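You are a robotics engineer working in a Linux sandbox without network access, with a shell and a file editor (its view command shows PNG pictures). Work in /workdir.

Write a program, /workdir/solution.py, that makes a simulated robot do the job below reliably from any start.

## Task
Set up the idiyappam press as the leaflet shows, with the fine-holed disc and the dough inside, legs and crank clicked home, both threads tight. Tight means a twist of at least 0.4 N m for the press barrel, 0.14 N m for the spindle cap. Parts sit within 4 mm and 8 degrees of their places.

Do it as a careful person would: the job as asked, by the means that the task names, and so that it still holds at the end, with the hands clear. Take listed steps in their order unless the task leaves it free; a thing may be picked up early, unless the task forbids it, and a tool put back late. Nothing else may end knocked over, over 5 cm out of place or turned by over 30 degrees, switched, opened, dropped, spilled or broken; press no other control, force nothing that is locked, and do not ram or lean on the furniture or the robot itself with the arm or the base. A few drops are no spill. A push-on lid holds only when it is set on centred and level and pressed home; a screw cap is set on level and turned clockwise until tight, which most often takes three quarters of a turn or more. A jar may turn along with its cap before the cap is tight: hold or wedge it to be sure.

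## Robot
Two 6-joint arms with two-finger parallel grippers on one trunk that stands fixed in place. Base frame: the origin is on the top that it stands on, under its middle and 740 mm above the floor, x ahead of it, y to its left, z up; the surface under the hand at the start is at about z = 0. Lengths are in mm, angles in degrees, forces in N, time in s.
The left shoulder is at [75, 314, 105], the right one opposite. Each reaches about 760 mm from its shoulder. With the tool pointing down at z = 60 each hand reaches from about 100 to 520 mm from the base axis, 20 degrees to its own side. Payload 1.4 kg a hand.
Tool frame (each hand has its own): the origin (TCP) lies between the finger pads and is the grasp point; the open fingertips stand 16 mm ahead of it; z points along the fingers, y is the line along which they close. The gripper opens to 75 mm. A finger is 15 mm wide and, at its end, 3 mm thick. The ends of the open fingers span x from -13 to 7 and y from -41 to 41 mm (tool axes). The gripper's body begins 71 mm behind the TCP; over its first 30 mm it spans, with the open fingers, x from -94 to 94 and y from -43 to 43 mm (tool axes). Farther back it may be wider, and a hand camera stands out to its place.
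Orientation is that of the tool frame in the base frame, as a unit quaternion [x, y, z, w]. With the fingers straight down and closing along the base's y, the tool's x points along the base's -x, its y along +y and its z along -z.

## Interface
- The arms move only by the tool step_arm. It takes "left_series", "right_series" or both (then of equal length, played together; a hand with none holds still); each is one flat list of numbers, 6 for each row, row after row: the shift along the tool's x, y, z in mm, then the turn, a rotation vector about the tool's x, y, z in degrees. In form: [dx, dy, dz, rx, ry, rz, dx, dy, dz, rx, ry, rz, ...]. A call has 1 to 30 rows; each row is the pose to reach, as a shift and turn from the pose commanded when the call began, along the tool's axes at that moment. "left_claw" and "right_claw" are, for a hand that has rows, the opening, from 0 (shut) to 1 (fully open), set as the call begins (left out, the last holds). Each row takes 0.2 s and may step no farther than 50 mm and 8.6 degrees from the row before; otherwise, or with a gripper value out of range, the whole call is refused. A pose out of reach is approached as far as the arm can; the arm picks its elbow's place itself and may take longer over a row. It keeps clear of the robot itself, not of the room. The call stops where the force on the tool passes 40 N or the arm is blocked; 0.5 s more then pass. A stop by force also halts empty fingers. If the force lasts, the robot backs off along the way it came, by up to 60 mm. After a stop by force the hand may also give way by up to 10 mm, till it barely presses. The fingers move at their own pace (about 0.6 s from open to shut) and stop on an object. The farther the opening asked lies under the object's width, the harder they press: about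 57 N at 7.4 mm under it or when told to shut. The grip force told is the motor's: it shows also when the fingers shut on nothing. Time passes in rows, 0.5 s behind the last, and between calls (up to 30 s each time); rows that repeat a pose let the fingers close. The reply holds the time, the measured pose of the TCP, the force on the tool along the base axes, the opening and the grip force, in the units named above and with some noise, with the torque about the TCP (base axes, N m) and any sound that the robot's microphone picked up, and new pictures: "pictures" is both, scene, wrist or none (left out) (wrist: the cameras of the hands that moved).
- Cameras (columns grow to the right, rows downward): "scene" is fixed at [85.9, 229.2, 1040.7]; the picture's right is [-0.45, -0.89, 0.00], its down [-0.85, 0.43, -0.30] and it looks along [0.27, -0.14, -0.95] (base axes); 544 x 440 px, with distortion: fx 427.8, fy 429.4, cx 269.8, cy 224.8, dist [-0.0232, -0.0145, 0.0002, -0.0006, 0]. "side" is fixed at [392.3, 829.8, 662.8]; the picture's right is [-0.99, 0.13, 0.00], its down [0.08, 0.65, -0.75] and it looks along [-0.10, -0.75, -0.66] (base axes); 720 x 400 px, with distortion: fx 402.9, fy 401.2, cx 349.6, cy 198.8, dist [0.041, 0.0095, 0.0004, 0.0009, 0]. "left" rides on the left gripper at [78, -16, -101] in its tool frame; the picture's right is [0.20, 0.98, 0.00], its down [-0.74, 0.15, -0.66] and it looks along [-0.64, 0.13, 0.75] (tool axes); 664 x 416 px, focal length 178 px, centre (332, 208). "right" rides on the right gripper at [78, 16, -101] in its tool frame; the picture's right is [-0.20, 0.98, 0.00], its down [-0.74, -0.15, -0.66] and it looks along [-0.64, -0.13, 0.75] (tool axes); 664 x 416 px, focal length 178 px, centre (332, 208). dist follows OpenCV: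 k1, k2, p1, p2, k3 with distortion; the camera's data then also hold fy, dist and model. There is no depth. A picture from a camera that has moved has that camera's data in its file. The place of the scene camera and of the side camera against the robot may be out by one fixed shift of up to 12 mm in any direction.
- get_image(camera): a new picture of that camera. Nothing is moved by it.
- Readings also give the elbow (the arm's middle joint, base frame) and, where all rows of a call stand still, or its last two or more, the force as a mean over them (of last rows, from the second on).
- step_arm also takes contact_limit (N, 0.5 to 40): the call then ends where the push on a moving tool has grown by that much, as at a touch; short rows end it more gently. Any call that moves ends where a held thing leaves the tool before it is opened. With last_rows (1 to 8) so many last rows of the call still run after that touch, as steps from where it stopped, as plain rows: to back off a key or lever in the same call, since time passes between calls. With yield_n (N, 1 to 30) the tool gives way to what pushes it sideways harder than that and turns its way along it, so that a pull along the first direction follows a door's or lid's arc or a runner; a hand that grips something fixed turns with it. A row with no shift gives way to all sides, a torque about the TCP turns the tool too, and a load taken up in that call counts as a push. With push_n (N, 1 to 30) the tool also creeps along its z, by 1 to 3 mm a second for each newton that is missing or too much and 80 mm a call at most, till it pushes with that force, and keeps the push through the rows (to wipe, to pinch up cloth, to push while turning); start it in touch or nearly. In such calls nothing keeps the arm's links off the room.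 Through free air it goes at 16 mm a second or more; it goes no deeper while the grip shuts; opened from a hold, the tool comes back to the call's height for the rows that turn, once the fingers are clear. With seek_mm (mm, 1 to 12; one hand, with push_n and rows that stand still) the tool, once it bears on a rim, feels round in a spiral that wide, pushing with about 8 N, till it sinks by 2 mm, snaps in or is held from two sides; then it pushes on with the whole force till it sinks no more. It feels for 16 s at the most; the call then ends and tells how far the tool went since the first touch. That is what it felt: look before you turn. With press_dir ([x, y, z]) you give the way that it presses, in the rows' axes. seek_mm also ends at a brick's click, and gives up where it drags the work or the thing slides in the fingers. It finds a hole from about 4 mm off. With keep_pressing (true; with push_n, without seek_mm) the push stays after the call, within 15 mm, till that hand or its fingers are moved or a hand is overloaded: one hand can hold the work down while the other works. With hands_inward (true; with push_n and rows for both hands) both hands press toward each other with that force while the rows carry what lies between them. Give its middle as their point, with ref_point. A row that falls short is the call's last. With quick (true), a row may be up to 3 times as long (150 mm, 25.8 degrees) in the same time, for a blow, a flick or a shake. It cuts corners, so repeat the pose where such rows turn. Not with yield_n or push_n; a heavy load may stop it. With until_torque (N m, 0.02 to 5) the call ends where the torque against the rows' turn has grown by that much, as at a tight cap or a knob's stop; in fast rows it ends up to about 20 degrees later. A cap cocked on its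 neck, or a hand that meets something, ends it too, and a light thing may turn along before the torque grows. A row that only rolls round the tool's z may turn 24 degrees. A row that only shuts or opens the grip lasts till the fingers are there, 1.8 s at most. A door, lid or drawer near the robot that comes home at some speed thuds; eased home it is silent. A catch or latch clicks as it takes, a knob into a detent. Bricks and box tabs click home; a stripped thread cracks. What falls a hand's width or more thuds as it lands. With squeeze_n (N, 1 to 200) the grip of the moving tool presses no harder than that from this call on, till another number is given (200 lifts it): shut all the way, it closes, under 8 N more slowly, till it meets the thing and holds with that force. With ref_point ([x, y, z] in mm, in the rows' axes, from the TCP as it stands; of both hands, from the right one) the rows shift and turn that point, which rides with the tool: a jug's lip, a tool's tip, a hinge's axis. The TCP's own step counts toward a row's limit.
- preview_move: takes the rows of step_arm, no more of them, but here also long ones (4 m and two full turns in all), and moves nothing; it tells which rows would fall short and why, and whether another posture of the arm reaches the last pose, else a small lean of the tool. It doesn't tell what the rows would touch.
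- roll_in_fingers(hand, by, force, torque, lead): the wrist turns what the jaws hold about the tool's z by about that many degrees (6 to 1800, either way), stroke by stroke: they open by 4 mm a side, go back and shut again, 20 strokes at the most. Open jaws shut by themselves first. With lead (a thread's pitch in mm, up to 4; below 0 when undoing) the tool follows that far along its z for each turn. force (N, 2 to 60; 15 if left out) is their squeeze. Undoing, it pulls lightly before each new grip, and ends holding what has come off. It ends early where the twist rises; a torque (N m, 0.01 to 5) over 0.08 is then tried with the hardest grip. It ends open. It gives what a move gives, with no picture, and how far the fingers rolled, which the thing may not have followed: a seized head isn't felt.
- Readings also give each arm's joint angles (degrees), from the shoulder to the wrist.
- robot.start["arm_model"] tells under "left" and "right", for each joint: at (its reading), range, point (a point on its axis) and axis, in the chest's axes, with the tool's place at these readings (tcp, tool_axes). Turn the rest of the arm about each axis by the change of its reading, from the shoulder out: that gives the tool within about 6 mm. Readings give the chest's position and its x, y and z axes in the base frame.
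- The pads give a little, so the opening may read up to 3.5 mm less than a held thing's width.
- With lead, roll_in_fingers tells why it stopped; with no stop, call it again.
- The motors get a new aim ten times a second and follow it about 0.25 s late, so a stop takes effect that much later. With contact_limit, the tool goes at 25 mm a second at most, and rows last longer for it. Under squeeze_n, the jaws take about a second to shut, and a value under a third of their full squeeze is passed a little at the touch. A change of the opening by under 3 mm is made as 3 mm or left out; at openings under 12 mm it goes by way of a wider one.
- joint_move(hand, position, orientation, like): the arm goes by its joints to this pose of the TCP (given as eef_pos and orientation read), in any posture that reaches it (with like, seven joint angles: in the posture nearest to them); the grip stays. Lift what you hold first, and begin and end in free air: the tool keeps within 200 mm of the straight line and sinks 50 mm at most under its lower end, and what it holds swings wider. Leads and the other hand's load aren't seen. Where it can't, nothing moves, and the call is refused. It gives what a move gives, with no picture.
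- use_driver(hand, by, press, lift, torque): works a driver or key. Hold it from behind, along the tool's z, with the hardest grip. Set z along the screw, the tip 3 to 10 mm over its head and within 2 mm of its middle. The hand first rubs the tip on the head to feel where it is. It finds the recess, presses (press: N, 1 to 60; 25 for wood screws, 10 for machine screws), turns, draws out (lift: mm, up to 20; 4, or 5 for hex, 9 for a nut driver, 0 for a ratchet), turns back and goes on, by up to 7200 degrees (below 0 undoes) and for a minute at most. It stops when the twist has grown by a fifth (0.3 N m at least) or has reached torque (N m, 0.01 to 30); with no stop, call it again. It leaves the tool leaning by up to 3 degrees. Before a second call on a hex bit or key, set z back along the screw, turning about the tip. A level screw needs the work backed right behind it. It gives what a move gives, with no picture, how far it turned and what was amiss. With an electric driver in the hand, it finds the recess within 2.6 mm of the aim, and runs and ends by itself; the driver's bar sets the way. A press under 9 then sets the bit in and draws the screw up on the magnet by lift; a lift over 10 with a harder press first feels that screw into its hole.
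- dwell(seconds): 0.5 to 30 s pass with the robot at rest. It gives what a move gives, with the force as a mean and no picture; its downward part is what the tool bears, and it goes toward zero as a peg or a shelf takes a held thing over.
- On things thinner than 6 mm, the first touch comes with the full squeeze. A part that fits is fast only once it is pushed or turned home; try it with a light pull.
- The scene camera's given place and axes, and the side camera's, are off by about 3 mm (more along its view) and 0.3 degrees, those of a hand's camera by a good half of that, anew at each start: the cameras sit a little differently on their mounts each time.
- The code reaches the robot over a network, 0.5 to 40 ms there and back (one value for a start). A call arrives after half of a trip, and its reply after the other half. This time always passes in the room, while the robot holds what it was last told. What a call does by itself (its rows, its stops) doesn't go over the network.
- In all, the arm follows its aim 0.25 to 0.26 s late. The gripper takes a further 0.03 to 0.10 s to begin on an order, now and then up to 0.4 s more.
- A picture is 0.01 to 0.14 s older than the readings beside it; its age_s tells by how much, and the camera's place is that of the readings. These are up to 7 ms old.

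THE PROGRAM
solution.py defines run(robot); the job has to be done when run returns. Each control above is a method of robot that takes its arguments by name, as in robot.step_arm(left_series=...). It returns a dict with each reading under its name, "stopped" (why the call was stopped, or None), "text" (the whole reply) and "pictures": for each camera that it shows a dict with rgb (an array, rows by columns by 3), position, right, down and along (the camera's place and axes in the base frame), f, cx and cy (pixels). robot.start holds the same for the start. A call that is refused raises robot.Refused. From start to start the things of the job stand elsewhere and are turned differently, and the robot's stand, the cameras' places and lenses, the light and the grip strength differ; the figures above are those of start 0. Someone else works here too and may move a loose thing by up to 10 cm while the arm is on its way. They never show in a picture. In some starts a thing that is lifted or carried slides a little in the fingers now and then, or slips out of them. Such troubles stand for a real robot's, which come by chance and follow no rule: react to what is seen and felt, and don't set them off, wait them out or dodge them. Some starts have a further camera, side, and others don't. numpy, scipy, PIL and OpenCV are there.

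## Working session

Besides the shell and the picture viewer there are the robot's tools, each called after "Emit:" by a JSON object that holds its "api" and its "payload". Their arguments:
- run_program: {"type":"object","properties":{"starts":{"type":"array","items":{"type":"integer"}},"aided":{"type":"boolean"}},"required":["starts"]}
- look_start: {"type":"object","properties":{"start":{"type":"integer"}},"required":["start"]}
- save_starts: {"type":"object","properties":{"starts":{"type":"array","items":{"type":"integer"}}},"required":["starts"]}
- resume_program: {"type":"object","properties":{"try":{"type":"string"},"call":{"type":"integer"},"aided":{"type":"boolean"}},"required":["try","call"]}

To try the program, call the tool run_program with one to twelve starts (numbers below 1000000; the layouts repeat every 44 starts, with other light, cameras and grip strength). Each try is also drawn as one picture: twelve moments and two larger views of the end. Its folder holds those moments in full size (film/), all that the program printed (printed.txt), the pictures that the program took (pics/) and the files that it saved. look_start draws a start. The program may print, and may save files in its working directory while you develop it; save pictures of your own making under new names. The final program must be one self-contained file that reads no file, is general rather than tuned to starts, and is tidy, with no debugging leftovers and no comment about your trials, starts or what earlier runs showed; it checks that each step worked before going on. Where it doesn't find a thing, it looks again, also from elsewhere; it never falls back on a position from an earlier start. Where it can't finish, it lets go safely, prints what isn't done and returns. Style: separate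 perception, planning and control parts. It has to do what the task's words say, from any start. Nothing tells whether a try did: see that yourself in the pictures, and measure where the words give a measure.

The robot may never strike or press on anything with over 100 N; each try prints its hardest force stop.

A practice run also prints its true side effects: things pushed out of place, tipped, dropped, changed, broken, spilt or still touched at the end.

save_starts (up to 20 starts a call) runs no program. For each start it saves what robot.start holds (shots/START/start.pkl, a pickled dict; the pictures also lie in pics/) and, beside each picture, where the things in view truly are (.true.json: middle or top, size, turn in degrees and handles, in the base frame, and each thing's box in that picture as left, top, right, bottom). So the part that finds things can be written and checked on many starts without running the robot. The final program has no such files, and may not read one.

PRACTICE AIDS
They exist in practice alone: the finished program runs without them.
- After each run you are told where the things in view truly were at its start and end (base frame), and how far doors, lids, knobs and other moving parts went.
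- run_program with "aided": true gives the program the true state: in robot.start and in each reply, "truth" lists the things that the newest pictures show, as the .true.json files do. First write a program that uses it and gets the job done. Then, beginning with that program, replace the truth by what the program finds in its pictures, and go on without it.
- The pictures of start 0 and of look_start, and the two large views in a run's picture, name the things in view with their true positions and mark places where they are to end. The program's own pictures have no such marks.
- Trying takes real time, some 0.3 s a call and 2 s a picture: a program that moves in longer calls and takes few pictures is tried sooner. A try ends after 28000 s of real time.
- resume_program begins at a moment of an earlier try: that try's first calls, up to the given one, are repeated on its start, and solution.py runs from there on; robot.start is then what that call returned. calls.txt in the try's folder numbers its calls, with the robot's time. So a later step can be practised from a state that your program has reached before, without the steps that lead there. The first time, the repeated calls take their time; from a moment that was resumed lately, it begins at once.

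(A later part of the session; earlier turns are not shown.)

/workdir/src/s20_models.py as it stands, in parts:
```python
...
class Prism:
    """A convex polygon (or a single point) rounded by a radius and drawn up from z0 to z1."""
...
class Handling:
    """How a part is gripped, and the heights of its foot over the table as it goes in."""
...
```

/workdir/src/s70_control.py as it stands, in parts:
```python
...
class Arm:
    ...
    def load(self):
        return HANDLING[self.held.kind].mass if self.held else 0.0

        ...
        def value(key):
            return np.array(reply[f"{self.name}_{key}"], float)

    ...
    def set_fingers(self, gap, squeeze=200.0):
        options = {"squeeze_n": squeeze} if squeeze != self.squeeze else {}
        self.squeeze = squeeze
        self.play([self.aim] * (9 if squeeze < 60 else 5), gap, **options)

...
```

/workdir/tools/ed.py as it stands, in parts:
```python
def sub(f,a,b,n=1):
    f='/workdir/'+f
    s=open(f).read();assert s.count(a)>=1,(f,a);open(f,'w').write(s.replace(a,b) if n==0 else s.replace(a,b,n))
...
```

```bash
cd /workdir && ls src tools && grep -n "squeeze" src/*.py | head -40 && grep -n -i "dough" src/*.py | head -60
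```

```text
src:
s00_head.py
s10_geom.py
s20_models.py
s30_vision.py
s40_search.py
s50_bench.py
s60_plan.py
s70_control.py
s80_job.py

tools:
__pycache__
build.py
crop.py
dv.py
ed.py
kinfit.py
ortho.py
plans.py
plot.py
pv.py
rec.py
sfm.py
shapefit.py
truth.py
tw.sh
src/s20_models.py:189:    "squeezed dough": Shape([Prism(15.5, 3.5, 51, "pale", [(3.6, 0), (-3.6, 0)])]),
src/s20_models.py:250:    squeeze: float = 200.0
src/s20_models.py:261:    "dough": Handling(46, 31.5, 55, 48, 0.07, 179, 160, 149, 99, squeeze=4),
src/s50_bench.py:333:    part = Thing("squeezed dough" if kind == "dough" else kind, grip)
src/s70_control.py:32:        self.shut, self.squeeze = False, 200.0
src/s70_control.py:99:    def set_fingers(self, gap, squeeze=200.0):
src/s70_control.py:100:        options = {"squeeze_n": squeeze} if squeeze != self.squeeze else {}
src/s70_control.py:101:        self.squeeze = squeeze
src/s70_control.py:102:        self.play([self.aim] * (9 if squeeze < 60 else 5), gap, **options)
src/s70_control.py:207:        self.set_fingers(gap, self.squeeze)
src/s70_control.py:209:            self.set_fingers(max(self.gap - 3, 0), self.squeeze)
src/s70_control.py:211:            self.set_fingers(gap, self.squeeze)
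src/s80_job.py:109:            arm.set_fingers(0, how.squeeze)
src/s20_models.py:188:    "dough": Shape([Prism(19.1, 3.5, 51, "pale")]),
src/s20_models.py:189:    "squeezed dough": Shape([Prism(15.5, 3.5, 51, "pale", [(3.6, 0), (-3.6, 0)])]),
src/s20_models.py:261:    "dough": Handling(46, 31.5, 55, 48, 0.07, 179, 160, 149, 99, squeeze=4),
src/s20_models.py:291:    "dough": Fall(90, 10, (34, 20), dict(opening=52, parting=55)),
src/s50_bench.py:11:       "piston": (1, 4), "dough": (1, 4), "crank": (1, 4), "leg": (3, 7)}
src/s50_bench.py:14:         "dough": "barrel", "piston": "barrel", "cap": "barrel", "crank": "cap"}
src/s50_bench.py:20:INSIDE = {"dough": GLIMPSED, "disc": 0.38}   # the same for the parts that sit deep in the press
src/s50_bench.py:333:    part = Thing("squeezed dough" if kind == "dough" else kind, grip)
```

```bash
cd /workdir && sed -n 232,300p src/s20_models.py && cat src/s80_job.py && sed -n 20,130p src/s70_control.py
```

```text
        return any((hull.distance(apply(inverse(frame), b.skin())) < 1).mean() > 0.15
                   for a, b in ((self, other), (other, self)) for hull, frame in a.hulls())


@dataclass(frozen=True)
class Handling:
    """How a part is gripped, and the heights of its foot over the table as it goes in."""

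    height: float              # of the tool's tip over the foot
    width: float               # between the shut fingers
    opening: float             # of the fingers as they come
    parting: float             # of the fingers as they leave
    mass: float                # kg
    entry: float               # where it first meets the press
    inside: float              # below which it is safe to let it go
    let_go: float              # where the fingers part
    home: float                # where it ends
    push: int = 0              # the most that it is pushed with
    squeeze: float = 200.0
    offset: float = 0.0        # of the grip from the axis
    flare: float = 0.0         # of the wall that is gripped


HANDLING = {
    "leg": Handling(68, 13, 40, 36, 0.10, 20, 15, 7, 7, push=20),
    "dish": Handling(14, 2.5, 25, 14, 0.06, 101, 32, 20, 20, push=3, offset=48, flare=9),
    "bracket": Handling(16, 57.3, 75, 75, 0.40, 101, 96, 90, 90, push=8),
    "disc": Handling(5, 45.6, 62, 58, 0.05, 113, 119, 114.5, 95),
    "barrel": Handling(72, 47, 68, 68, 0.30, 111, 108, 105, 99, push=12),
    "dough": Handling(46, 31.5, 55, 48, 0.07, 179, 160, 149, 99, squeeze=4),
    "piston": Handling(19, 12, 30, 20, 0.13, 179, 174, 164, 153, push=6),
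    "cap": Handling(11.5, 57.3, 75, 75, 0.20, 179, 176.5, 175, 169, push=8),
    "crank": Handling(13, 20.5, 42, 40, 0.06, 239, 234, 227, 227, push=27),
}
LEG_PIN = collections.namedtuple("Pin", "height width")(83.0, 10.0)    # of its root, over the leg's foot
CLICKING = ("leg", "crank")
PERCHING = ("bracket", "cap")              # parts that may come to rest on top of their seats
UNGUIDED = {"dish": 4.0, "disc": 1.6}      # parts that nothing centres, and how far off they may be let go

Thread = collections.namedtuple("Thread", "twist push")    # N m to be felt; N that hold the press still
THREADS = {"barrel": Thread(0.46, 18.0), "cap": Thread(0.25, 8.0)}
PITCH = 2.0


@dataclass(frozen=True)
class Fall:
    """How a part lies when it has fallen over, and how it is gripped to be stood up."""

    lean: float                # of its axis from upright
    rights_itself: float       # the lean at which it may be let go
    heights: tuple             # of grips along its axis; the first serves to stand it up
    grip: dict                 # what else differs from its usual handling
    rolls: tuple = (0,)        # about its axis, at which it rests
    props: tuple = (0,)        # further leans, with one end propped up on something


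FALLS = {
    "leg": Fall(92, 0, (68, 50, 34), dict(opening=30, parting=34), props=(0, 12, -12)),
    "barrel": Fall(90, 6, (72, 32, 14), dict(opening=64), (75, -75)),
    "dough": Fall(90, 10, (34, 20), dict(opening=52, parting=55)),
    "piston": Fall(133, 57, (4,), dict(width=39, opening=54, parting=62)),
    "cap": Fall(114, 30, (9,), dict(opening=72)),
    "crank": Fall(90, 12, (26,), dict(width=18, opening=34, offset=56), (90, -90)),
}


def resting(kind, yaw, lean, roll):
    """The pose of a leaning part that has its middle over the origin and rests at height zero."""
    turn = Rotation.from_euler("ZYZ", (yaw, lean, roll), degrees=True).as_matrix()
# ======================================================================================
# The job
# ======================================================================================

ATTEMPTS = 8               # at one step
MOST_TURN = 1700.0         # of a thread before it counts as not taking
HOPS = [np.zeros(3)] * 2 + [polar(1.5, angle) for angle in (0, 180, 90, 270)]    # aims round a goal


class Job:
    """Builds the press step by step, and checks each step."""

    def __init__(self, robot):
        self.body = Body(robot)
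        self.arms = []                     # those that have room to work
        self.leaflet, self.bench = None, None
        self.out = None                    # the arm that is away from its rest
        self.tight = set()                 # the kinds of parts that have been screwed tight
        self.setbacks = collections.Counter()

    # ---- getting about ----

    def space(self, arm):
        return Space.around(self.bench, arm.held) if self.bench else Space.before(self.leaflet)

    def travel(self, arm, tool, gap=None):
        """Takes a hand through free air to a pose; the other one makes way first."""
        if self.out not in (None, arm):
            self.park()
        self.out = arm
        if arm.adrift:
            arm.anchor()
        arm.trim = np.zeros(6)
        hulls = hand_hulls(arm, max(arm.gap, gap or 0))
        if arm.held:
            hulls += Thing(arm.held.kind, arm.grip).hulls()
        corners = route(arm, self.space(arm), hulls, arm.aim, arm.aim_for(tool))
        arm.follow(corners, 28 if arm.held else 45, rest=2, gap=gap)

    def park(self):
        if self.out:
            self.travel(self.out, rest_pose(self.out))
            self.out = None

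    # ---- looking over the table ----

    def look_round(self, arm, bench, count):
        views = []
        for tool in survey_poses(arm, self.space(arm), bench.frame, count):
            self.travel(arm, tool, Arm.OPENING)
            views.append(arm.view())
        self.park()
        return views

    def clear_the_view(self):
        """Learns from the leaflet where the wall is, and takes the arms that have room to their rest."""
        scene = self.body.scene()
        scene.rig.learn_table([scene], grid(((100, -400), (400, 400)), 20.0))
        places = grid(((250, -450), (700, 450)), 8.0)
        self.leaflet = find_leaflet([scene], places, range(-60, 61, 3))[1]
        self.arms = [arm for arm in self.body.arms if has_room(arm, self.leaflet)]
        for arm in self.arms:
            if arm.adrift:
                arm.aim = arm.motors(shifted(arm.tool, 15 * UP))
            self.travel(arm, rest_pose(arm))
            self.out = None

    def survey(self):
        """Finds the things, and by them the errors of the cameras and the arms."""
        self.clear_the_view()
        scene = self.body.scene()
        bench, views = Bench(scene, self.leaflet), []
        for arm in self.arms:
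            taken = self.look_round(arm, bench, 20 // len(self.arms) + self.setbacks.total())
            bench.calibrate(arm.rig, taken, scene)
            views += taken
        rigs = [scene.rig] + [arm.rig for arm in self.arms]
        bench.find_trays_again([scene, *views])
        bench.adjust([scene, *views], (4, 3, 2), rigs)
        bench.find_kit(views)
        bench.adjust([scene, *views], (3, 2, 1.5), rigs)
        bench.choose_disc(views)
        bench.note_stands()
        bench.find_leaflet_again([scene, *views])
        self.bench = bench

    def look_again(self, count):
        views = [view for arm in self.arms
                 for view in self.look_round(arm, self.bench, count // len(self.arms))]
        self.bench.take_stock(views, self.body.scene())

    # ---- taking a part ----

    def take(self, grasp, part):
        """Comes down on a part, looking twice on the way, grips it and lifts it free."""
        arm, how = grasp.arm, grasp.how
        lift = lift_of(self.bench, part)
        self.travel(arm, grasp.on(part, lift), how.opening)
        view = arm.view()
        self.bench.sight_part(view, part)
        self.bench.sight_neighbours(view, part)
        self.bench.misses.append(grasp.on(part))       # till the fingers are known to hold
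        for height in np.linspace(lift, 10, 1 + round((lift - 10) / 12))[1:]:
            arm.approach(grasp.on(part, height))
        self.bench.sight_part(arm.view(), part)
        arm.approach(grasp.on(part, 5))
        miss = arm.settle(grasp.on(part))
        if settled := norm(miss[:2]) < 5 and miss[2] < 3.5:
            arm.set_fingers(0, how.squeeze)
        if not (settled and arm.grips(how.width)):
            raise Setback(f"the fingers miss the {part.kind}")
        self.bench.misses.pop()
        arm.hold(part, how)
        arm.rise(lift)
        arm.check_grip(part.kind, how.width)

    @staticmethod
    def sight_grip(arm, view, doubt=False):
        """Refits the part in the fingers; tells whether it shows there."""
        masks, view.own_hulls = view.own_hulls, gripper_hulls(arm.gap + 2)
        quality, grip = sight_held(view, arm.held.kind, arm.taken, doubt)
        view.own_hulls = masks
        if shows := quality > GLIMPSED + 0.03:
            arm.grip = grip
        arm.held.pose = view.tool @ arm.grip
        return shows

    def put_down(self, arm, end):
        """Brings the held part over a pose, lowers it till it touches, and lets go."""
        def tool(height):
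            return shifted(end, height * UP) @ inverse(arm.grip)

        part, lift = arm.held, lift_of(self.bench, Thing(arm.held.kind, end))
        self.travel(arm, tool(lift))
        view = arm.view()
        self.sight_grip(arm, view)
        self.bench.sight(view, self.bench.trays, np.zeros(6), [part])
        for height in (*np.arange(lift - 5, 6, -5), 3, 0, -2):
            arm.approach(tool(height), arm.grip[:3, 3])
            if arm.foot_height() > end[2, 3] + height + 3.5:
                break
        part.pose = end
        arm.let_go(arm.how.parting)
        arm.rise(lift)

    # ---- setting it in ----

    def aim_in(self, arm, yaw, height):
        """The tool's pose that has the held part upright over its goal, its foot at a height."""
        goal = self.bench.goal(arm.held.kind)
        if arm.held.kind == "bracket":
            yaw += wrap(yaw_of(goal) - yaw, 120)
        return upright((*goal[:2, 3], height), yaw) @ inverse(arm.grip)

    def sight_both(self, arm, doubt):
        """Refits the held part and the press in one picture."""
        arm.check_grip(arm.held.kind, arm.how.width)
        view = arm.view()
        if not self.sight_grip(arm, view, doubt):
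            raise Setback(f"the {arm.held.kind} does not show in the fingers")
        self.bench.sight_press(view, [arm.held])

    def set_in(self, arm, yaw):
        """Brings the held part into its place, lets go, and checks that it is there."""
        part, how = arm.held, HANDLING[arm.held.kind]
        top, tool = how.entry + ABOVE_ENTRY, functools.partial(self.aim_in, arm, yaw)
        for attempt, hop in enumerate(HOPS):
            self.travel(arm, tool(top))
            self.body.heard = ""
            self.sight_both(arm, attempt % 2)
            for height in (10, 5):
                arm.approach(shifted(tool(how.entry + height), hop), arm.grip[:3, 3])
            self.sight_both(arm, attempt % 2)
            if self.lower(arm, lambda height: shifted(tool(height), hop)):
                if part.kind not in CLICKING or self.click(arm, tool(how.home), how.push):
                    break
            arm.rise(top - arm.foot_height())
        else:
            raise Setback(f"the {part.kind} does not go in")
        part.pose = arm.tool @ arm.grip
        self.bench.seat(part)
        arm.let_go(how.parting, ease_off=part.kind not in UNGUIDED)
        arm.rise(max(top - how.let_go, 25))
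        self.bench.confirm(arm.view(), part)

    @staticmethod
    def lower(arm, tool):
        """Lowers the held part into the press, pushing where it catches; tells whether it went in."""
        kind, how = arm.held.kind, HANDLING[arm.held.kind]
        start = how.entry + 5
        for height in np.linspace(start, how.let_go, 1 + int(np.ceil((start - how.let_go) / 6)))[1:]:
            if arm.foot_height() > height + 1.5 or height == how.let_go:
                arm.approach(tool(height), arm.grip[:3, 3])
            level = arm.foot_height()
            for force in range(3, min(how.push, 12) + 1, 3):
                if arm.foot_height() > max(height + 3, level - 2.5):
                    arm.press([tool(level - 2)], force, rest=2)
            if arm.foot_height() > max(height + 5.5, level - 2.5):
                return level < how.inside
        if kind in UNGUIDED:
            miss = arm.settle(tool(how.let_go), arm.grip[:3, 3], 0.8)
            return norm(miss[:2]) < UNGUIDED[kind] and arm.foot_height() < how.inside
        if how.let_go == how.home or kind in THREADS:
            arm.press([tool(how.let_go)], min(how.push, 6), rest=2)
        return arm.foot_height() < how.inside

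    def click(self, arm, tool, usual):
        """Pushes harder and harder; tells whether the held part was heard to snap home."""
        with contextlib.suppress(Stopped):
            for force in (10, *np.arange(usual - 6, usual + 7, 3)):
                if "snap" not in self.body.heard and arm.force[2] < 33:
                    arm.press([tool], force, rest=2)
        return "snap" in self.body.heard

    def look_inside(self, kind):
        """Looks whether a part that is nowhere else has fallen into its place in the press."""
        how, part = HANDLING[kind], Thing(kind, self.bench.goal(kind))
        above = Thing(kind, shifted(part.pose, (how.entry + ABOVE_ENTRY - how.home) * UP))
        grasp = plan_regrip(self.arms, self.bench, above, 0.0)
        self.travel(grasp.arm, grasp.tool(above.place), Arm.OPENING)
        view = grasp.arm.view()
        self.bench.sight_press(view)
        return self.bench.find_inside(view, kind)

    def fit_part(self, kind):
        """Fetches the next part of a kind from wherever it is, and sets it in."""
        parts = [thing for thing in self.bench.loose if thing.kind == kind]
        if self.bench.missing(kind) and (kind == "leg" or not parts) and self.look_inside(kind):
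            return
        if not parts:
            raise Setback(f"the {kind} is not to be found")
        part = min(parts, key=lambda thing: (not self.bench.on_board(thing), thing.place[0]))
        if part.fallen:
            self.relay(part, *plan_righting(self.arms, self.bench, part))
        elif plan := plan_transfer(self.arms, self.bench, part, self.bench.goal(kind)):
            grasp, turn = plan
            self.take(grasp, part)
            self.set_in(grasp.arm, yaw_of(part.pose) + turn)
        else:
            self.relay(part, *plan_relay(self.arms, self.bench, part))

    def relay(self, part, grasp, end):
        """Takes up an awkward part; unless it can go straight in, it is put down to be taken anew."""
        self.take(grasp, part)
        if self.bench.on_board(end):
            self.set_in(grasp.arm, yaw_of(end.pose))
        else:
            self.put_down(grasp.arm, end.pose)
            raise Setback(f"the {part.kind} had to be put down and must be taken anew")

    # ---- screwing ----

    def screw(self, kind):
        """Turns a part clockwise, stroke by stroke, till the twist tells that it is tight."""
        part, how, thread = self.bench.fitted(kind)[0], HANDLING[kind], THREADS[kind]
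        grasp = plan_regrip(self.arms, self.bench, part, thread.push, STROKE)
        arm, gauge, turned = grasp.arm, TwistGauge(thread.twist), 0.0
        self.travel(arm, grasp.tool(part.place + 25 * UP), how.opening)
        self.bench.sight_press(arm.view())
        arm.approach(grasp.tool(part.place + 12 * UP))
        while turned < MOST_TURN:
            for height in (4, 1, 0):
                arm.approach(grasp.tool(part.place + height * UP))
            arm.set_fingers(0)
            arm.check_grip(kind, how.width)
            start = heading_of(arm.tool)
            angle = self.stroke(grasp, part, gauge, turned)
            centre = apply(arm.tool, TIP)
            arm.let_go(how.opening)
            made = wrap(start - heading_of(arm.tool))
            turned += made
            height = max(how.let_go - PITCH * turned / 360, how.home)
            part.pose = upright((*part.place[:2], height), yaw_of(part.pose) - made)
            if gauge.tight:
                break
            arm.go([grasp.tool(part.place + 6 * UP, -back) for back in np.linspace(angle, 0, 7)])
        else:
            raise Setback(f"the {kind} does not get tight")
        self.tight.add(kind)
        arm.rise(25)
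        self.bench.sight_screwed(arm.view(), part, centre)

    @staticmethod
    def stroke(grasp, part, gauge, turned):
        """Turns the gripped part by one stroke, more slowly toward the thread's end; gives the angle."""
        arm, angle = grasp.arm, 0.0
        while angle < STROKE + 10 * gauge.binding and not gauge.tight:
            step = 2.0 if gauge.binding else 8.0 if turned + angle > 850 else 24.0
            push = THREADS[part.kind].push if gauge.binding else 4.5
            foot = np.r_[part.place[:2], apply(arm.tool, TIP)[2] - grasp.how.height]
            tools = [grasp.tool(foot, -ahead) for ahead in np.arange(angle + step, angle, -8)[::-1]]
            arm.press(tools, push, 24.0, rest=2)
            gauge.read(arm.torque[2])
            angle += step
        return angle

    # ---- the order of things ----

    def remaining(self):
        """The steps that are still to do, each as its name and its action."""
        if self.bench is None:
            yield "look over the table", self.survey
        for kind in HOSTS:
            names = ["leg 1", "leg 2", "leg 3"] if kind == "leg" else [f"the {kind}"]
            for name in names[len(self.bench.fitted(kind)) if self.bench else 0:]:
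                yield f"set in {name}", functools.partial(self.fit_part, kind)
            if kind in THREADS and kind not in self.tight:
                yield f"screw the {kind} tight", functools.partial(self.screw, kind)

    def withdraw(self):
        """Puts back what the working hand still holds, and takes the hand out of the way."""
        arm = self.out
        if arm and arm.held and arm.held in self.bench.loose and arm.gap > 0.4:
            arm.held.pose = arm.tool @ arm.grip
            arm.rise(lift_of(self.bench, arm.held))
            self.put_down(arm, arm.source)
        elif arm:
            arm.held = None
            if arm.shut:
                arm.let_go(arm.gap + 15)
            arm.rise(HOVER)
        self.park()

    def work(self):
        """Goes through the steps; after a setback it takes stock of the table before it goes on."""
        upset = False
        while step := next(self.remaining(), None):
            name, action = step
            try:
                if upset:
                    self.withdraw()
                    if self.bench:
                        self.look_again(10 + 2 * (self.setbacks[name] % 4))
                else:
                    action()
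                upset = False
            except (Setback, np.linalg.LinAlgError) as setback:
                print(f"Setback ({name}): {setback}")
                upset = True
                self.setbacks[name] += 1
                if self.setbacks[name] == ATTEMPTS:
                    return
        self.park()


def run(robot):
    job = Job(robot)
    try:
        job.work()
    except Exception as error:
        print(f"Broken off: {error!r}")
    for _ in range(3):
        with contextlib.suppress(Setback):
            job.withdraw()
    undone = [name for name, _ in job.remaining()]
    if job.bench and job.bench.dish_astray():
        undone.append("bring the dish, which was knocked aside, back to the board's middle")
    print("Not done: " + ", ".join(undone) if undone else "The press is set up.")
        self.body, self.name = body, name
        self.sign = 1 if name == "right" else -1
        self.kinematics = Kinematics((60, -300 * self.sign, 105))
        start = body.robot.start
        self.read(start)
        self.aim = self.joints.copy()
        self.rig = Rig(inverse(self.kinematics.tool(self.joints)) @ camera_pose(start["pictures"][name]),
                       self.kinematics)
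        self.held, self.grip = None, None      # the part in the fingers, and its pose in the tool's frame
        self.taken = None                      # that pose as it was at first
        self.how, self.source = None, None     # its handling, and the pose that it was taken from
        self.adrift = True                     # whether the robot's aim may differ from the one kept here
        self.shut, self.squeeze = False, 200.0
        self.trim = np.zeros(6)                # joint errors that the last picture showed
        self.learnt = np.zeros((2, 6))         # further lag met in each way of each joint

    @property
    def load(self):
        return HANDLING[self.held.kind].mass if self.held else 0.0

    def read(self, reply):
        """Takes in a reply; the joint angles are sharpened by the reading of the tool's pose."""
        def value(key):
            return np.array(reply[f"{self.name}_{key}"], float)

        angles = value("joint angles")[[0, 1, 3, 4, 5, 6]] - (0, 0, 90, 0, 90, 0)
        angles *= (self.sign, 1, 1, 1, self.sign, self.sign)
        tool = self.kinematics.tool(angles)
        miss = np.r_[value("eef_pos") - tool[:3, 3],
                     rotvec(Rotation.from_quat(value("orientation")).as_matrix() @ tool[:3, :3].T)]
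        weight = np.repeat([0.4, 0.8], 3)
        rows = self.kinematics.jacobian(angles, tool[:3, 3]) * weight[:, None]
        self.joints = angles + np.linalg.solve(rows.T @ rows + np.eye(6), rows.T @ (miss * weight))
        self.gap = float(value("finger_gap"))
        self.force, self.torque = value("contact_force"), value("torque")

    def drag(self):
        """The way in which each motor pulls its link, from -1 to 1."""
        return np.tanh((self.aim - self.joints - self.lead(self.joints)) / 0.1)

    def links(self):
        """Joint angles as the links stand, before the rig's constant errors."""
        return self.joints + self.rig.bend(self.joints, self.drag(), self.load)

    @property
    def tool(self):
        return self.rig.chain(self.links() + self.trim)[2]

    def foot_height(self):
        """How high the foot of the held part is."""
        return (self.tool @ self.grip)[2, 3]

    def motors(self, tool):
        """Motor angles that bring the tool to a true pose."""
        q = self.kinematics.joints(inverse(self.rig.foot()) @ tool) - self.rig.errors[:6] - self.trim
        return q - self.rig.bend(q, 0.0, self.load)

    def rows(self, aims):
        back = inverse(self.kinematics.tool(self.aim))
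        steps = [back @ self.kinematics.tool(q) for q in aims]
        return [float(x) for step in steps for x in (*step[:3, 3], *rotvec(step))]

    def play(self, aims, gap=None, **options):
        """Sends the motors through a list of aims."""
        if gap is not None:
            self.shut = gap == 0
            options[f"{self.name}_claw"] = float(np.clip(gap / self.OPENING, 0, 1))
        aims = np.clip(aims, self.kinematics.LOW + 0.5, self.kinematics.HIGH - 0.5)
        for first in range(0, len(aims), 30):
            part = aims[first:first + 30]
            options[f"{self.name}_series"] = self.rows(part)
            reply = self.body.call("step_arm", **options)
            self.aim = part[-1]
            if "left the tool" in (reply["stopped"] or ""):
                self.held = None
            if reply["stopped"] or "out of reach" in reply["text"]:
                self.aim, self.adrift = self.joints.copy(), True
                raise Stopped(reply["stopped"] or "a pose was out of reach")

    def set_fingers(self, gap, squeeze=200.0):
        options = {"squeeze_n": squeeze} if squeeze != self.squeeze else {}
        self.squeeze = squeeze
        self.play([self.aim] * (9 if squeeze < 60 else 5), gap, **options)

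    def anchor(self):
        """In free air, makes the robot's aim and the one kept here the same."""
        tool = self.kinematics.tool(self.aim)
        self.body.call("joint_move", hand=self.name, position=tool[:3, 3].tolist(),
                       orientation=Rotation.from_matrix(tool[:3, :3]).as_quat().tolist())
        self.adrift = False

    def between(self, start, end, speed):
        """Aims from one to another, straight in the joints, no farther apart than speed (mm)."""
        tools = [self.kinematics.tool(start + (end - start) * share) for share in np.linspace(0, 1, 9)]
        steps = [inverse(a) @ b for a, b in zip(tools, tools[1:])]
        count = 8 * max(max(norm(step[:3, 3]) / speed, norm(rotvec(step)) / min(speed / 4, 7.5))
                        for step in steps)
        count = int(np.ceil(max(count, abs(end - start)[2] / self.ELBOW_STEP, 1)))
        return [start + (end - start) * (i + 1) / count for i in range(count)]

    def follow(self, corners, speed=35.0, rest=1, **options):
        """Moves through a list of motor angles."""
        aims = [self.aim]
        for corner in corners:
            aims += self.between(aims[-1], corner, speed)
        self.play(aims[1:] + aims[-1:] * rest, **options)

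    def lead(self, q, point=(0, 0, 0), force=(0, 0, 0), torque=(0, 0, 0)):
        """By how much the aim must lead the motors to bear the load and to exert a wrench."""
        points, axes, tool = self.rig.chain(q)
        weight = self.kinematics.gravity(q, self.load) - self.kinematics.gravity(q)
```

```bash
cd /workdir && cat solution.py; sed -n 130,225p src/s70_control.py; sed -n 325,350p src/s50_bench.py
```

```text
def run(robot):
    t=robot.start['clock'];out=[]
    for rep in range(70):
        r=robot.step_arm(left_series=[0.0]*54,left_claw=0.0,squeeze_n=2)
        out.append(f"{r['clock']-t:.1f}/{r['left_finger_gap']}/{r['left_grasp_force']}"+'!'*bool(r['stopped']))
        t=robot.step_arm(left_series=[0.0]*30,left_claw=55/75)['clock']
    print(' '.join(out))
        weight = self.kinematics.gravity(q, self.load) - self.kinematics.gravity(q)
        push = np.cross(axes, apply(tool, point) - points) @ force / 1000
        return (push + axes @ torque - weight) / self.STIFFNESS

    def aim_for(self, tool, *wrench):
        q = self.motors(within_reach(self, tool))
        return q + self.lead(q, *wrench)

    def go(self, tools, speed=35.0, **options):
        """Moves through a list of true poses."""
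        self.follow([self.aim_for(tool) for tool in tools], speed, **options)

    def approach(self, tool, point=TIP, speed=10.0, **options):
        """A short move to a true pose that allows for friction; a point of the tool is exact.

        The wrist joints jerk when they start, so small errors of theirs are left to the arm.
        """
        change = self.motors(within_reach(self, tool, point)) - self.motors(self.tool)
        spot = apply(self.kinematics.tool(self.joints), point)
        jacobian = self.kinematics.jacobian(self.joints, spot)[:3]
        left = change[3:] * (abs(change[3:]) < 0.6)
        change += np.r_[np.linalg.solve(jacobian[:, :3], jacobian[:, 3:] @ left), -left]
        moving = np.r_[norm(jacobian.T[:3]) * abs(change[:3]) > 0.3, change[3:] != 0]
        way = np.sign(change)
        goal = self.joints + change + self.rig.PLAY * (way - self.drag())
        side = (way > 0).astype(int), np.arange(6)
        friction = self.FRICTION + self.LOADED * abs(self.kinematics.gravity(goal, self.load))
        aim = goal + self.lead(goal) + way * friction + self.learnt[side]
        self.follow([np.where(moving, aim, self.aim)], speed, **options)
        if abs(goal - self.joints)[moving].max(initial=0) < 1.0:
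            self.learnt[side] = (self.learnt[side] + 0.3 * moving * (goal - self.joints)).clip(-0.5, 0.5)

    def settle(self, tool, point=TIP, slack=2.0):
        """Approaches a pose till a point of the tool is there or a little lower; gives its miss."""
        for _ in range(6):
            self.approach(tool, point)
            miss = apply(self.tool, point) - apply(tool, point)
            if norm(miss[:2]) < slack and -3.5 < miss[2] < 1.5:
                break
        return miss

    def press(self, tools, force, speed=12.0, **options):
        """Moves through true poses with a lead that presses down at the tip."""
        self.follow([self.aim_for(tool, TIP, -force * UP) for tool in tools], speed, **options)

    def rise(self, height):
        lifts = np.linspace(0, height, 2 + int(height / 15))[1:]
        self.go([shifted(self.tool, lift * UP) for lift in lifts], 15.0)

    def grips(self, width):
        return abs(self.gap - width) <= min(5.0, 0.8 * width)

    def check_grip(self, kind, width):
        """Tells by the opening whether a part is still held; a leg may hang on by the pin at its top."""
        if kind == "leg" and self.gap < LEG_PIN.width:
            slide = LEG_PIN.height + TIP_DEPTH - self.how.height
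            self.grip = self.taken = self.taken @ pose(-slide * UP)
            raise Setback("the leg has slid through the fingers")
        if not self.grips(width):
            raise Setback(f"the fingers do not hold the {kind}")

    def hold(self, part, how):
        """Notes how a part sits between the fingers that have shut on it, and lined it up."""
        if not part.shape.period and not part.fallen:
            part.pose = part.pose @ upright((0, 0, 0), heading_of(self.tool) - yaw_of(part.pose))
        grip = inverse(self.tool) @ part.pose
        if not how.offset:
            centre, axis = apply(grip, how.height * UP), grip[:3, 2]
            grip = turn_about(centre, np.degrees(np.cross(axis, axis * (1, 0, 1)))) @ grip
            grip[1, 3] -= centre[1]
        self.held, self.how, self.grip, self.taken, self.source = part, how, grip, grip, part.pose

    def let_go(self, gap, ease_off=True):
        """Opens the fingers; if they come up against something, they are drawn up out of it first."""
        if ease_off:
            self.press([self.tool], 0.0)
        self.held = None
        self.set_fingers(gap, self.squeeze)
        if self.gap < min(gap, self.OPENING) - 5:
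            self.set_fingers(max(self.gap - 3, 0), self.squeeze)
            self.rise(8)
            self.set_fingers(gap, self.squeeze)

    def view(self):
        """A new picture of the hand's camera; fitting it goes on to correct the arm's trim."""
        if self.joints[2] < self.STRETCHED:
            self.play([self.aim] * 4)
        view = View(self.body.picture(self.name), self.rig, self.links(), gripper_hulls(self.gap, grown=2))
        view.jitter = self.trim = self.trim.copy()
        view.update()
        return view


class TwistGauge:
    """Tells from an arm's torque readings (N m) how hard a thread resists."""



def sight_held(view, kind, grip, doubt):
    """Fits a part in the fingers as it was taken, and as it may have slid or swung since.

    A slide must show the more clearly the longer it is, and by a margin unless the grip is in doubt.
    Gives the match and the part's pose in the tool's frame.
    """
    part = Thing("squeezed dough" if kind == "dough" else kind, grip)
    frame = upright(apply(view.tool, TIP), heading_of(view.tool))
    by_wall = np.array([0.8, 0.4, 0.5, 2.6, 1.5, 1.0]) * bool(HANDLING[kind].offset)

    def refit(sink, swing, spread, reach):
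        part.pose = frame @ pose(-sink * UP, rot([0, swing, 0])) @ inverse(frame) @ view.tool @ grip
        fit([view], [part], [Freedom([part], spread + by_wall, frame)], (reach, 2, 1.5))
        return match([view], part), inverse(view.tool) @ part.pose

    def merit(entry):
        return entry[0] - 0.008 * norm(apply(entry[1] @ inverse(grip), TIP) - TIP)

    steady = refit(0, 0, (0.6, 0.3, 0.5, 0.4, 1, 0.5), 2.5)
    slid = max((refit(sink, swing, (1.2, 0.3, 1.5, 0.4, 2, 2.5), 4)
                for sink in (1, 4, 7, 11) for swing in (0, -5, 5, -11, 11)), key=merit)
    quality, fitted = slid if merit(slid) > steady[0] + (0.0 if doubt else 0.03) else steady
    if kind == "disc":                         # its lean hardly shows, and does not matter
        fitted[:3, :3] = grip[:3, :3]
```

```bash
cd /workdir && cat > solution.py <<'E'
def z(r):
    for t in r.get('truth') or []:
        if 'dough' in str(t.get('name')): return [round(x,1) for x in t.get('middle', t.get('top'))]
def run(robot):
    for rep in range(24):
        r=robot.step_arm(left_series=[0.0]*54,left_claw=0.0,squeeze_n=2)
        s=f"{r['left_finger_gap']}/{r['left_grasp_force']}"
        rows=[]
        for p in [(0,0,-15),(0,0,-30),(0,0,-45),(0,0,-70),(0,0,-98),(28,0,-98),(56,0,-98),(28,0,-98),(0,0,-98),(0,28,-98),(0,0,-98),(0,0,-98),(0,0,-98)]:
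            rows+= [*map(float,p),0.,0.,0.]
        r=robot.step_arm(left_series=rows,pictures='wrist')
        d=z(r)
        s+=f" up {r['left_finger_gap']}/{r['left_grasp_force']} {r['stopped']} dz={d and round(r['left_eef_pos'][2]-d[2],1)}"
        rows=[]
        for h in (25,50,70,85,92,98,98,98): rows+=[0.,0.,float(h),0.,0.,0.]
        r=robot.step_arm(left_series=rows)
        robot.step_arm(left_series=[0.0]*30,left_claw=55/75)
        print(s, r['stopped'])
E
```

```text
(no output)
```

Emit:
{"api": "resume_program", "payload": {"try": "060_start1030", "call": 404, "aided": true}}

```text
start 1030: the program crashed; ended at 657 s after 2 calls; force stops 0; side effects: press dough is still touched; picture: runs/067_start1030/film.png
truly, at the start (base frame, mm): round press board middle [354.0, 161.0, 10.0], turned -76.0 degrees; noodle dish middle [300.0, 550.0, 14.0], turned -100.0 degrees; three-cornered bracket middle [279.0, 399.0, 15.0], turned -100.0 degrees; fine-holed disc middle [268.0, -96.0, 16.0], turned -91.0 degrees; rice dough roll middle [358.0, -9.0, 31.0], turned -91.0 degrees; brass piston middle [353.0, -87.0, 16.0], turned -91.0 degrees; press leg middle [440.0, 546.0, 54.0], turned -100.0 degrees; press leg middle [430.0, 492.0, 54.0], turned -100.0 degrees; press leg middle [420.0, 437.0, 54.0], turned -100.0 degrees; press barrel middle [443.0, -34.0, 44.0], turned -91.0 degrees; spindle cap middle [442.0, -148.0, 39.0], turned -91.0 degrees; press crank middle [352.0, -194.0, 23.0], turned -91.0 degrees; slotted disc middle [267.0, -176.0, 16.0], turned -91.0 degrees; dark tray middle [357.0, -117.0, 7.0], turned -91.0 degrees; dark tray middle [325.0, 460.0, 10.0], turned -100.0 degrees; star-holed disc middle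 [268.0, -16.0, 16.0], turned -91.0 degrees
truly, at the end (base frame, mm): round press board middle [353.0, 162.0, 10.0], turned -78.0 degrees; noodle dish middle [353.0, 161.0, 30.0], turned -158.0 degrees; three-cornered bracket middle [348.0, 147.0, 101.0], turned 161.0 degrees; rice dough roll middle [329.0, 21.0, 116.0], turned -91.0 degrees; brass piston middle [353.0, -87.0, 16.0], turned -91.0 degrees; press leg middle [312.0, 208.0, 54.0], turned -157.0 degrees; press leg middle [334.0, 103.0, 54.0], turned -151.0 degrees; press leg middle [414.0, 174.0, 54.0], turned -128.0 degrees; press barrel middle [356.0, 141.0, 139.0], turned -82.0 degrees; spindle cap middle [442.0, -148.0, 39.0], turned -91.0 degrees; press crank middle [352.0, -194.0, 23.0], turned -91.0 degrees; star-holed disc middle [268.0, -16.0, 16.0], turned -91.0 degrees; dark tray middle [357.0, -117.0, 7.0], turned -91.0 degrees; slotted disc middle [267.0, -176.0, 16.0], turned -91.0 degrees; press leaflet middle [616.0, 132.0, 133.0], turned -90.0 degrees
Traceback (most recent call last):
  File "solution.py", line 12, in run
    d=z(r)
  File "solution.py", line 3, in z
    if 'dough' in str(t.get('name')): return [round(x,1) for x in t.get('middle', t.get('top'))]
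                                                                  ~~~~~^^^^^^^^^^^^^^^^^^^^^^^^
TypeError: 'NoneType' object is not iterable
```

```bash
cd /workdir && f=$(ls shots/*/pics/*scene*.true.json 2>/dev/null | head -1); python - <<E
import json
d=json.load(open("$f"))
print(str(d)[:500])
E
```

```text
{'time_s': 0.0, 'things': [{'name': 'round press board', 'centre': [360.0, 74.0, 10.0], 'size': [164.0, 164.0, 20.0], 'yaw': -86.0, 'tilt': 0, 'foot_top_z': [0.0, 20.0], 'box': [244, 196, 309, 261]}, {'name': 'noodle dish', 'centre': [302.0, 459.0, 14.0], 'size': [96.0, 96.0, 19.0], 'yaw': -96.0, 'tilt': 0, 'foot_top_z': [4.0, 23.0], 'box': [123, 297, 162, 340]}, {'name': 'three-cornered bracket', 'centre': [291.0, 306.0, 15.0], 'size': [131.0, 117.0, 21.0], 'yaw': -96.0, 'tilt': 0, 'foot_top_z'
```

```bash
cd /workdir && sed -i "s/t.get('middle', t.get('top'))/t['centre']/" solution.py
```

```text
(no output)
```

Emit:
{"api": "resume_program", "payload": {"try": "060_start1030", "call": 404, "aided": true}}

```text
start 1030: the program ran to its end; ended at 908 s after 96 calls; force stops 0; side effects: none; picture: runs/068_start1030/film.png
truly, at the start (base frame, mm): round press board middle [354.0, 161.0, 10.0], turned -76.0 degrees; noodle dish middle [300.0, 550.0, 14.0], turned -100.0 degrees; three-cornered bracket middle [279.0, 399.0, 15.0], turned -100.0 degrees; fine-holed disc middle [268.0, -96.0, 16.0], turned -91.0 degrees; rice dough roll middle [358.0, -9.0, 31.0], turned -91.0 degrees; brass piston middle [353.0, -87.0, 16.0], turned -91.0 degrees; press leg middle [440.0, 546.0, 54.0], turned -100.0 degrees; press leg middle [430.0, 492.0, 54.0], turned -100.0 degrees; press leg middle [420.0, 437.0, 54.0], turned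 -100.0 degrees; press barrel middle [443.0, -34.0, 44.0], turned -91.0 degrees; spindle cap middle [442.0, -148.0, 39.0], turned -91.0 degrees; press crank middle [352.0, -194.0, 23.0], turned -91.0 degrees; slotted disc middle [267.0, -176.0, 16.0], turned -91.0 degrees; dark tray middle [357.0, -117.0, 7.0], turned -91.0 degrees; dark tray middle [325.0, 460.0, 10.0], turned -100.0 degrees; star-holed disc middle [268.0, -16.0, 16.0], turned -91.0 degrees
truly, at the end (base frame, mm): round press board middle [353.0, 162.0, 10.0], turned -78.0 degrees; noodle dish middle [353.0, 161.0, 30.0], turned -158.0 degrees; three-cornered bracket middle [348.0, 147.0, 101.0], turned 161.0 degrees; fine-holed disc middle [354.0, 161.0, 97.0], turned -58.0 degrees; rice dough roll middle [329.0, 9.0, 31.0], turned -99.0 degrees; brass piston middle [353.0, -87.0, 16.0], turned -91.0 degrees; press leg middle [312.0, 208.0, 54.0], turned -157.0 degrees; press leg middle [334.0, 103.0, 54.0], turned -151.0 degrees; press leg middle [414.0, 174.0, 54.0], turned -128.0 degrees; press barrel middle [356.0, 141.0, 139.0], turned -82.0 degrees; spindle cap middle [442.0, -148.0, 39.0], turned -91.0 degrees; press crank middle [352.0, -194.0, 23.0], turned -91.0 degrees; star-holed disc middle [268.0, -16.0, 16.0], turned -91.0 degrees; dark tray middle [357.0, -117.0, 7.0], turned -91.0 degrees; slotted disc middle [267.0, -176.0, 16.0], turned -91.0 degrees; press leaflet middle [616.0, 132.0, 133.0], turned -90.0 degrees
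32.5/2.9 up 32.5/2.2 None dz=22.2 None
32.3/2.9 up 32.3/2.9 None dz=22.7 None
33.0/2.6 up 33.0/2.6 None dz=21.5 None
32.5/3.4 up 32.5/2.7 None dz=21.7 None
32.3/2.8 up 32.3/2.9 None dz=21.2 None
33.0/2.3 up 33.0/2.1 None dz=26.0 None
32.5/2.9 up 32.5/2.8 None dz=22.0 None
32.3/3.7 up 32.3/3.2 None dz=21.0 None
33.0/2.6 up 33.0/2.5 None dz=22.1 None
32.5/2.6 up 32.5/2.5 None dz=22.3 None
32.3/3.2 up 32.3/2.9 None dz=21.2 None
33.0/2.3 up 33.0/2.2 None dz=22.0 None
32.5/3.0 up 32.5/2.9 None dz=20.9 None
32.1/3.2 up 32.1/2.5 None dz=19.3 None
32.8/2.1 up 32.8/2.2 None dz=21.9 None
32.3/1.9 up 32.3/2.1 None dz=22.3 None
29.6/4.9 up 29.6/4.7 None dz=21.2 None
29.2/5.1 up 29.2/5.8 None dz=20.4 None
29.2/4.3 up 29.2/4.2 None dz=22.1 None
32.8/2.4 up 32.5/2.5 None dz=21.1 None
32.3/2.7 up 32.3/2.3 None dz=21.9 None
33.6/1.7 up 1.9/0.1 stopped in row 5 (left hand): the held thing left the tool; the commanded pose is now the measured one dz=78.2 None
0.0/39.6 up 0.0/39.1 None dz=80.3 None
0.6/0.6 up 0.6/0.1 None dz=79.3 None
```

```bash
cd /workdir && cat > solution.py <<'E'
def run(robot):
    out=[]
    for rep in range(60):
        r=robot.step_arm(left_series=[0.0]*54,left_claw=0.0,squeeze_n=2)
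        s=f"{r['left_finger_gap']}/{r['left_grasp_force']}"
        r=robot.step_arm(left_series=[0.0]*24,left_claw=0.0,squeeze_n=3.5)
        s+=f">{r['left_finger_gap']}/{r['left_grasp_force']}"+'!'*bool(r['stopped'])
        robot.step_arm(left_series=[0.0]*24,left_claw=55/75)
        out.append(s)
    print('  '.join(out))
E
```

```text
(no output)
```

Emit:
{"api": "resume_program", "payload": {"try": "060_start1030", "call": 404, "aided": true}}

```text
start 1030: the program ran to its end; ended at 1071 s after 180 calls; force stops 0; side effects: press dough broken; picture: runs/069_start1030/film.png
truly, at the start (base frame, mm): round press board middle [354.0, 161.0, 10.0], turned -76.0 degrees; noodle dish middle [300.0, 550.0, 14.0], turned -100.0 degrees; three-cornered bracket middle [279.0, 399.0, 15.0], turned -100.0 degrees; fine-holed disc middle [268.0, -96.0, 16.0], turned -91.0 degrees; rice dough roll middle [358.0, -9.0, 31.0], turned -91.0 degrees; brass piston middle [353.0, -87.0, 16.0], turned -91.0 degrees; press leg middle [440.0, 546.0, 54.0], turned -100.0 degrees; press leg middle [430.0, 492.0, 54.0], turned -100.0 degrees; press leg middle [420.0, 437.0, 54.0], turned -100.0 degrees; press barrel middle [443.0, -34.0, 44.0], turned -91.0 degrees; spindle cap middle [442.0, -148.0, 39.0], turned -91.0 degrees; press crank middle [352.0, -194.0, 23.0], turned -91.0 degrees; slotted disc middle [267.0, -176.0, 16.0], turned -91.0 degrees; dark tray middle [357.0, -117.0, 7.0], turned -91.0 degrees; dark tray middle [325.0, 460.0, 10.0], turned -100.0 degrees; star-holed disc middle [268.0, -16.0, 16.0], turned -91.0 degrees
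truly, at the end (base frame, mm): round press board middle [353.0, 162.0, 10.0], turned -78.0 degrees; noodle dish middle [353.0, 161.0, 30.0], turned -158.0 degrees; three-cornered bracket middle [348.0, 147.0, 101.0], turned 161.0 degrees; fine-holed disc middle [354.0, 161.0, 97.0], turned -58.0 degrees; rice dough roll middle [360.0, -14.0, 31.0], turned -91.0 degrees; brass piston middle [353.0, -87.0, 16.0], turned -91.0 degrees; press leg middle [312.0, 208.0, 54.0], turned -157.0 degrees; press leg middle [334.0, 103.0, 54.0], turned -151.0 degrees; press leg middle [414.0, 174.0, 54.0], turned -128.0 degrees; press barrel middle [356.0, 141.0, 139.0], turned -82.0 degrees; spindle cap middle [442.0, -148.0, 39.0], turned -91.0 degrees; press crank middle [352.0, -194.0, 23.0], turned -91.0 degrees; star-holed disc middle [268.0, -16.0, 16.0], turned -91.0 degrees; dark tray middle [357.0, -117.0, 7.0], turned -91.0 degrees; slotted disc middle [267.0, -176.0, 16.0], turned -91.0 degrees; press leaflet middle [616.0, 132.0, 133.0], turned -90.0 degrees
32.5/2.9>32.5/3.2  32.3/2.8>32.3/3.4  33.0/2.6>33.0/2.6  32.8/2.6>32.8/2.5  32.3/3.0>32.3/3.1  33.0/3.0>33.0/2.4  32.5/2.8>32.5/2.9  32.3/3.1>32.3/3.0  33.0/2.1>33.0/2.4  32.5/2.8>32.5/3.2  32.3/2.9>32.3/2.7  33.0/2.6>33.0/2.6  32.5/2.4>32.5/2.8  32.3/2.8>32.3/3.5  33.0/2.1>33.0/2.6  32.5/2.5>32.5/3.3  32.3/3.0>32.3/3.1  33.0/2.9>33.0/2.1  32.5/2.6>32.5/3.0  34.0/1.3>27.3/14.9  27.5/5.5>27.5/5.5  29.4/3.0>29.4/2.9  30.9/2.1>25.8/5.6  27.7/3.0>27.7/2.9  23.7/5.3>23.9/6.2  27.3/1.8>24.1/4.7  23.1/6.3>23.1/6.3  23.7/5.2>23.7/5.4  23.3/6.0>23.3/6.3  23.9/5.2>23.9/4.6  21.4/17.0>21.8/6.9  24.4/2.2>21.0/7.0  24.4/1.6>21.2/7.3  22.5/4.1>22.5/3.9  23.9/2.1>21.2/6.6  24.6/1.7>22.7/3.4  24.1/1.9>22.5/3.9  24.8/0.6>21.0/6.0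  24.4/1.7>23.1/2.8  21.0/5.2>21.0/5.6  21.0/5.9>21.0/6.5  21.8/3.8>21.8/4.0  19.7/0.7>20.4/6.9  21.4/4.3>21.4/3.9  21.4/4.2>21.4/4.0  20.4/5.8>20.4/6.4  21.2/4.4>21.2/3.9  21.2/3.9>21.2/4.2  21.2/3.7>21.2/3.7  21.2/4.4>21.2/4.2  21.0/4.8>21.0/4.5  20.4/5.8>20.4/6.1  21.2/3.8>21.2/4.1  21.2/3.8>21.2/3.9  21.2/3.9>21.2/3.8  21.2/4.5>21.2/4.0  20.6/5.3>20.6/5.3  19.7/6.2>19.9/6.1  20.8/3.7>20.8/3.9  20.8/4.2>20.8/3.4
```

```bash
cd /workdir && export OMP_NUM_THREADS=1 && python - <<'E'
import sys; sys.path.insert(0,'tools')
from ed import sub
sub('src/s20_models.py','Handling(46, 31.5, 55, 48, 0.07, 179, 160, 149, 99, squeeze=4)','Handling(46, 32, 55, 48, 0.07, 179, 160, 149, 99, squeeze=2)')
sub('src/s20_models.py','Prism(15.5, 3.5, 51, "pale", [(3.6, 0), (-3.6, 0)])','Prism(16.1, 3.5, 51, "pale", [(3.0, 0), (-3.0, 0)])')
sub('src/s70_control.py','''        self.gap = float(value("finger_gap"))
''','''        self.gap, self.grip_force = float(value("finger_gap")), float(value("grasp_force"))
''')
sub('src/s70_control.py','''    def anchor(self):
''','''    def pinch(self, how):
        """Shuts the fingers; a gentle grip that ends too weak is taken anew, for tightening it would jerk."""
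        self.set_fingers(0, how.squeeze)
        for _ in range(5):
            if self.grip_force < self.LEAST_GRIP:
                self.set_fingers(how.opening, how.squeeze)
                self.set_fingers(0, how.squeeze)

    def anchor(self):
''')
sub('src/s80_job.py','            arm.set_fingers(0, how.squeeze)\n','            arm.pinch(how)\n')
E
sed -n 1,20p src/s70_control.py
```

```text
# ======================================================================================
# Control
# ======================================================================================

class Stopped(Setback):
    """A move was refused, or ended before its last row."""


class Arm:
    """One arm: the aim given to its motors, their readings, and the true pose of its tool."""

    OPENING = 75.0
    STIFFNESS = np.radians([80.0, 80.0, 80.0, 10.0, 10.0, 10.0])    # N m for each degree of lag
    FRICTION = np.array([0.24, 0.31, 0.43, 0.34, 0.3, 0.25])        # degrees of lag lost to friction
    LOADED = np.array([0.0, 0.05, 0.0, 0.0, 0.0, 0.0])              # and more for each N m borne
    ELBOW_STEP = 4.0                                                # degrees in a row, at the most
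    STRETCHED = -40.0                                               # elbow angle that settles slowly

    def __init__(self, body, name):
        self.body, self.name = body, name
```

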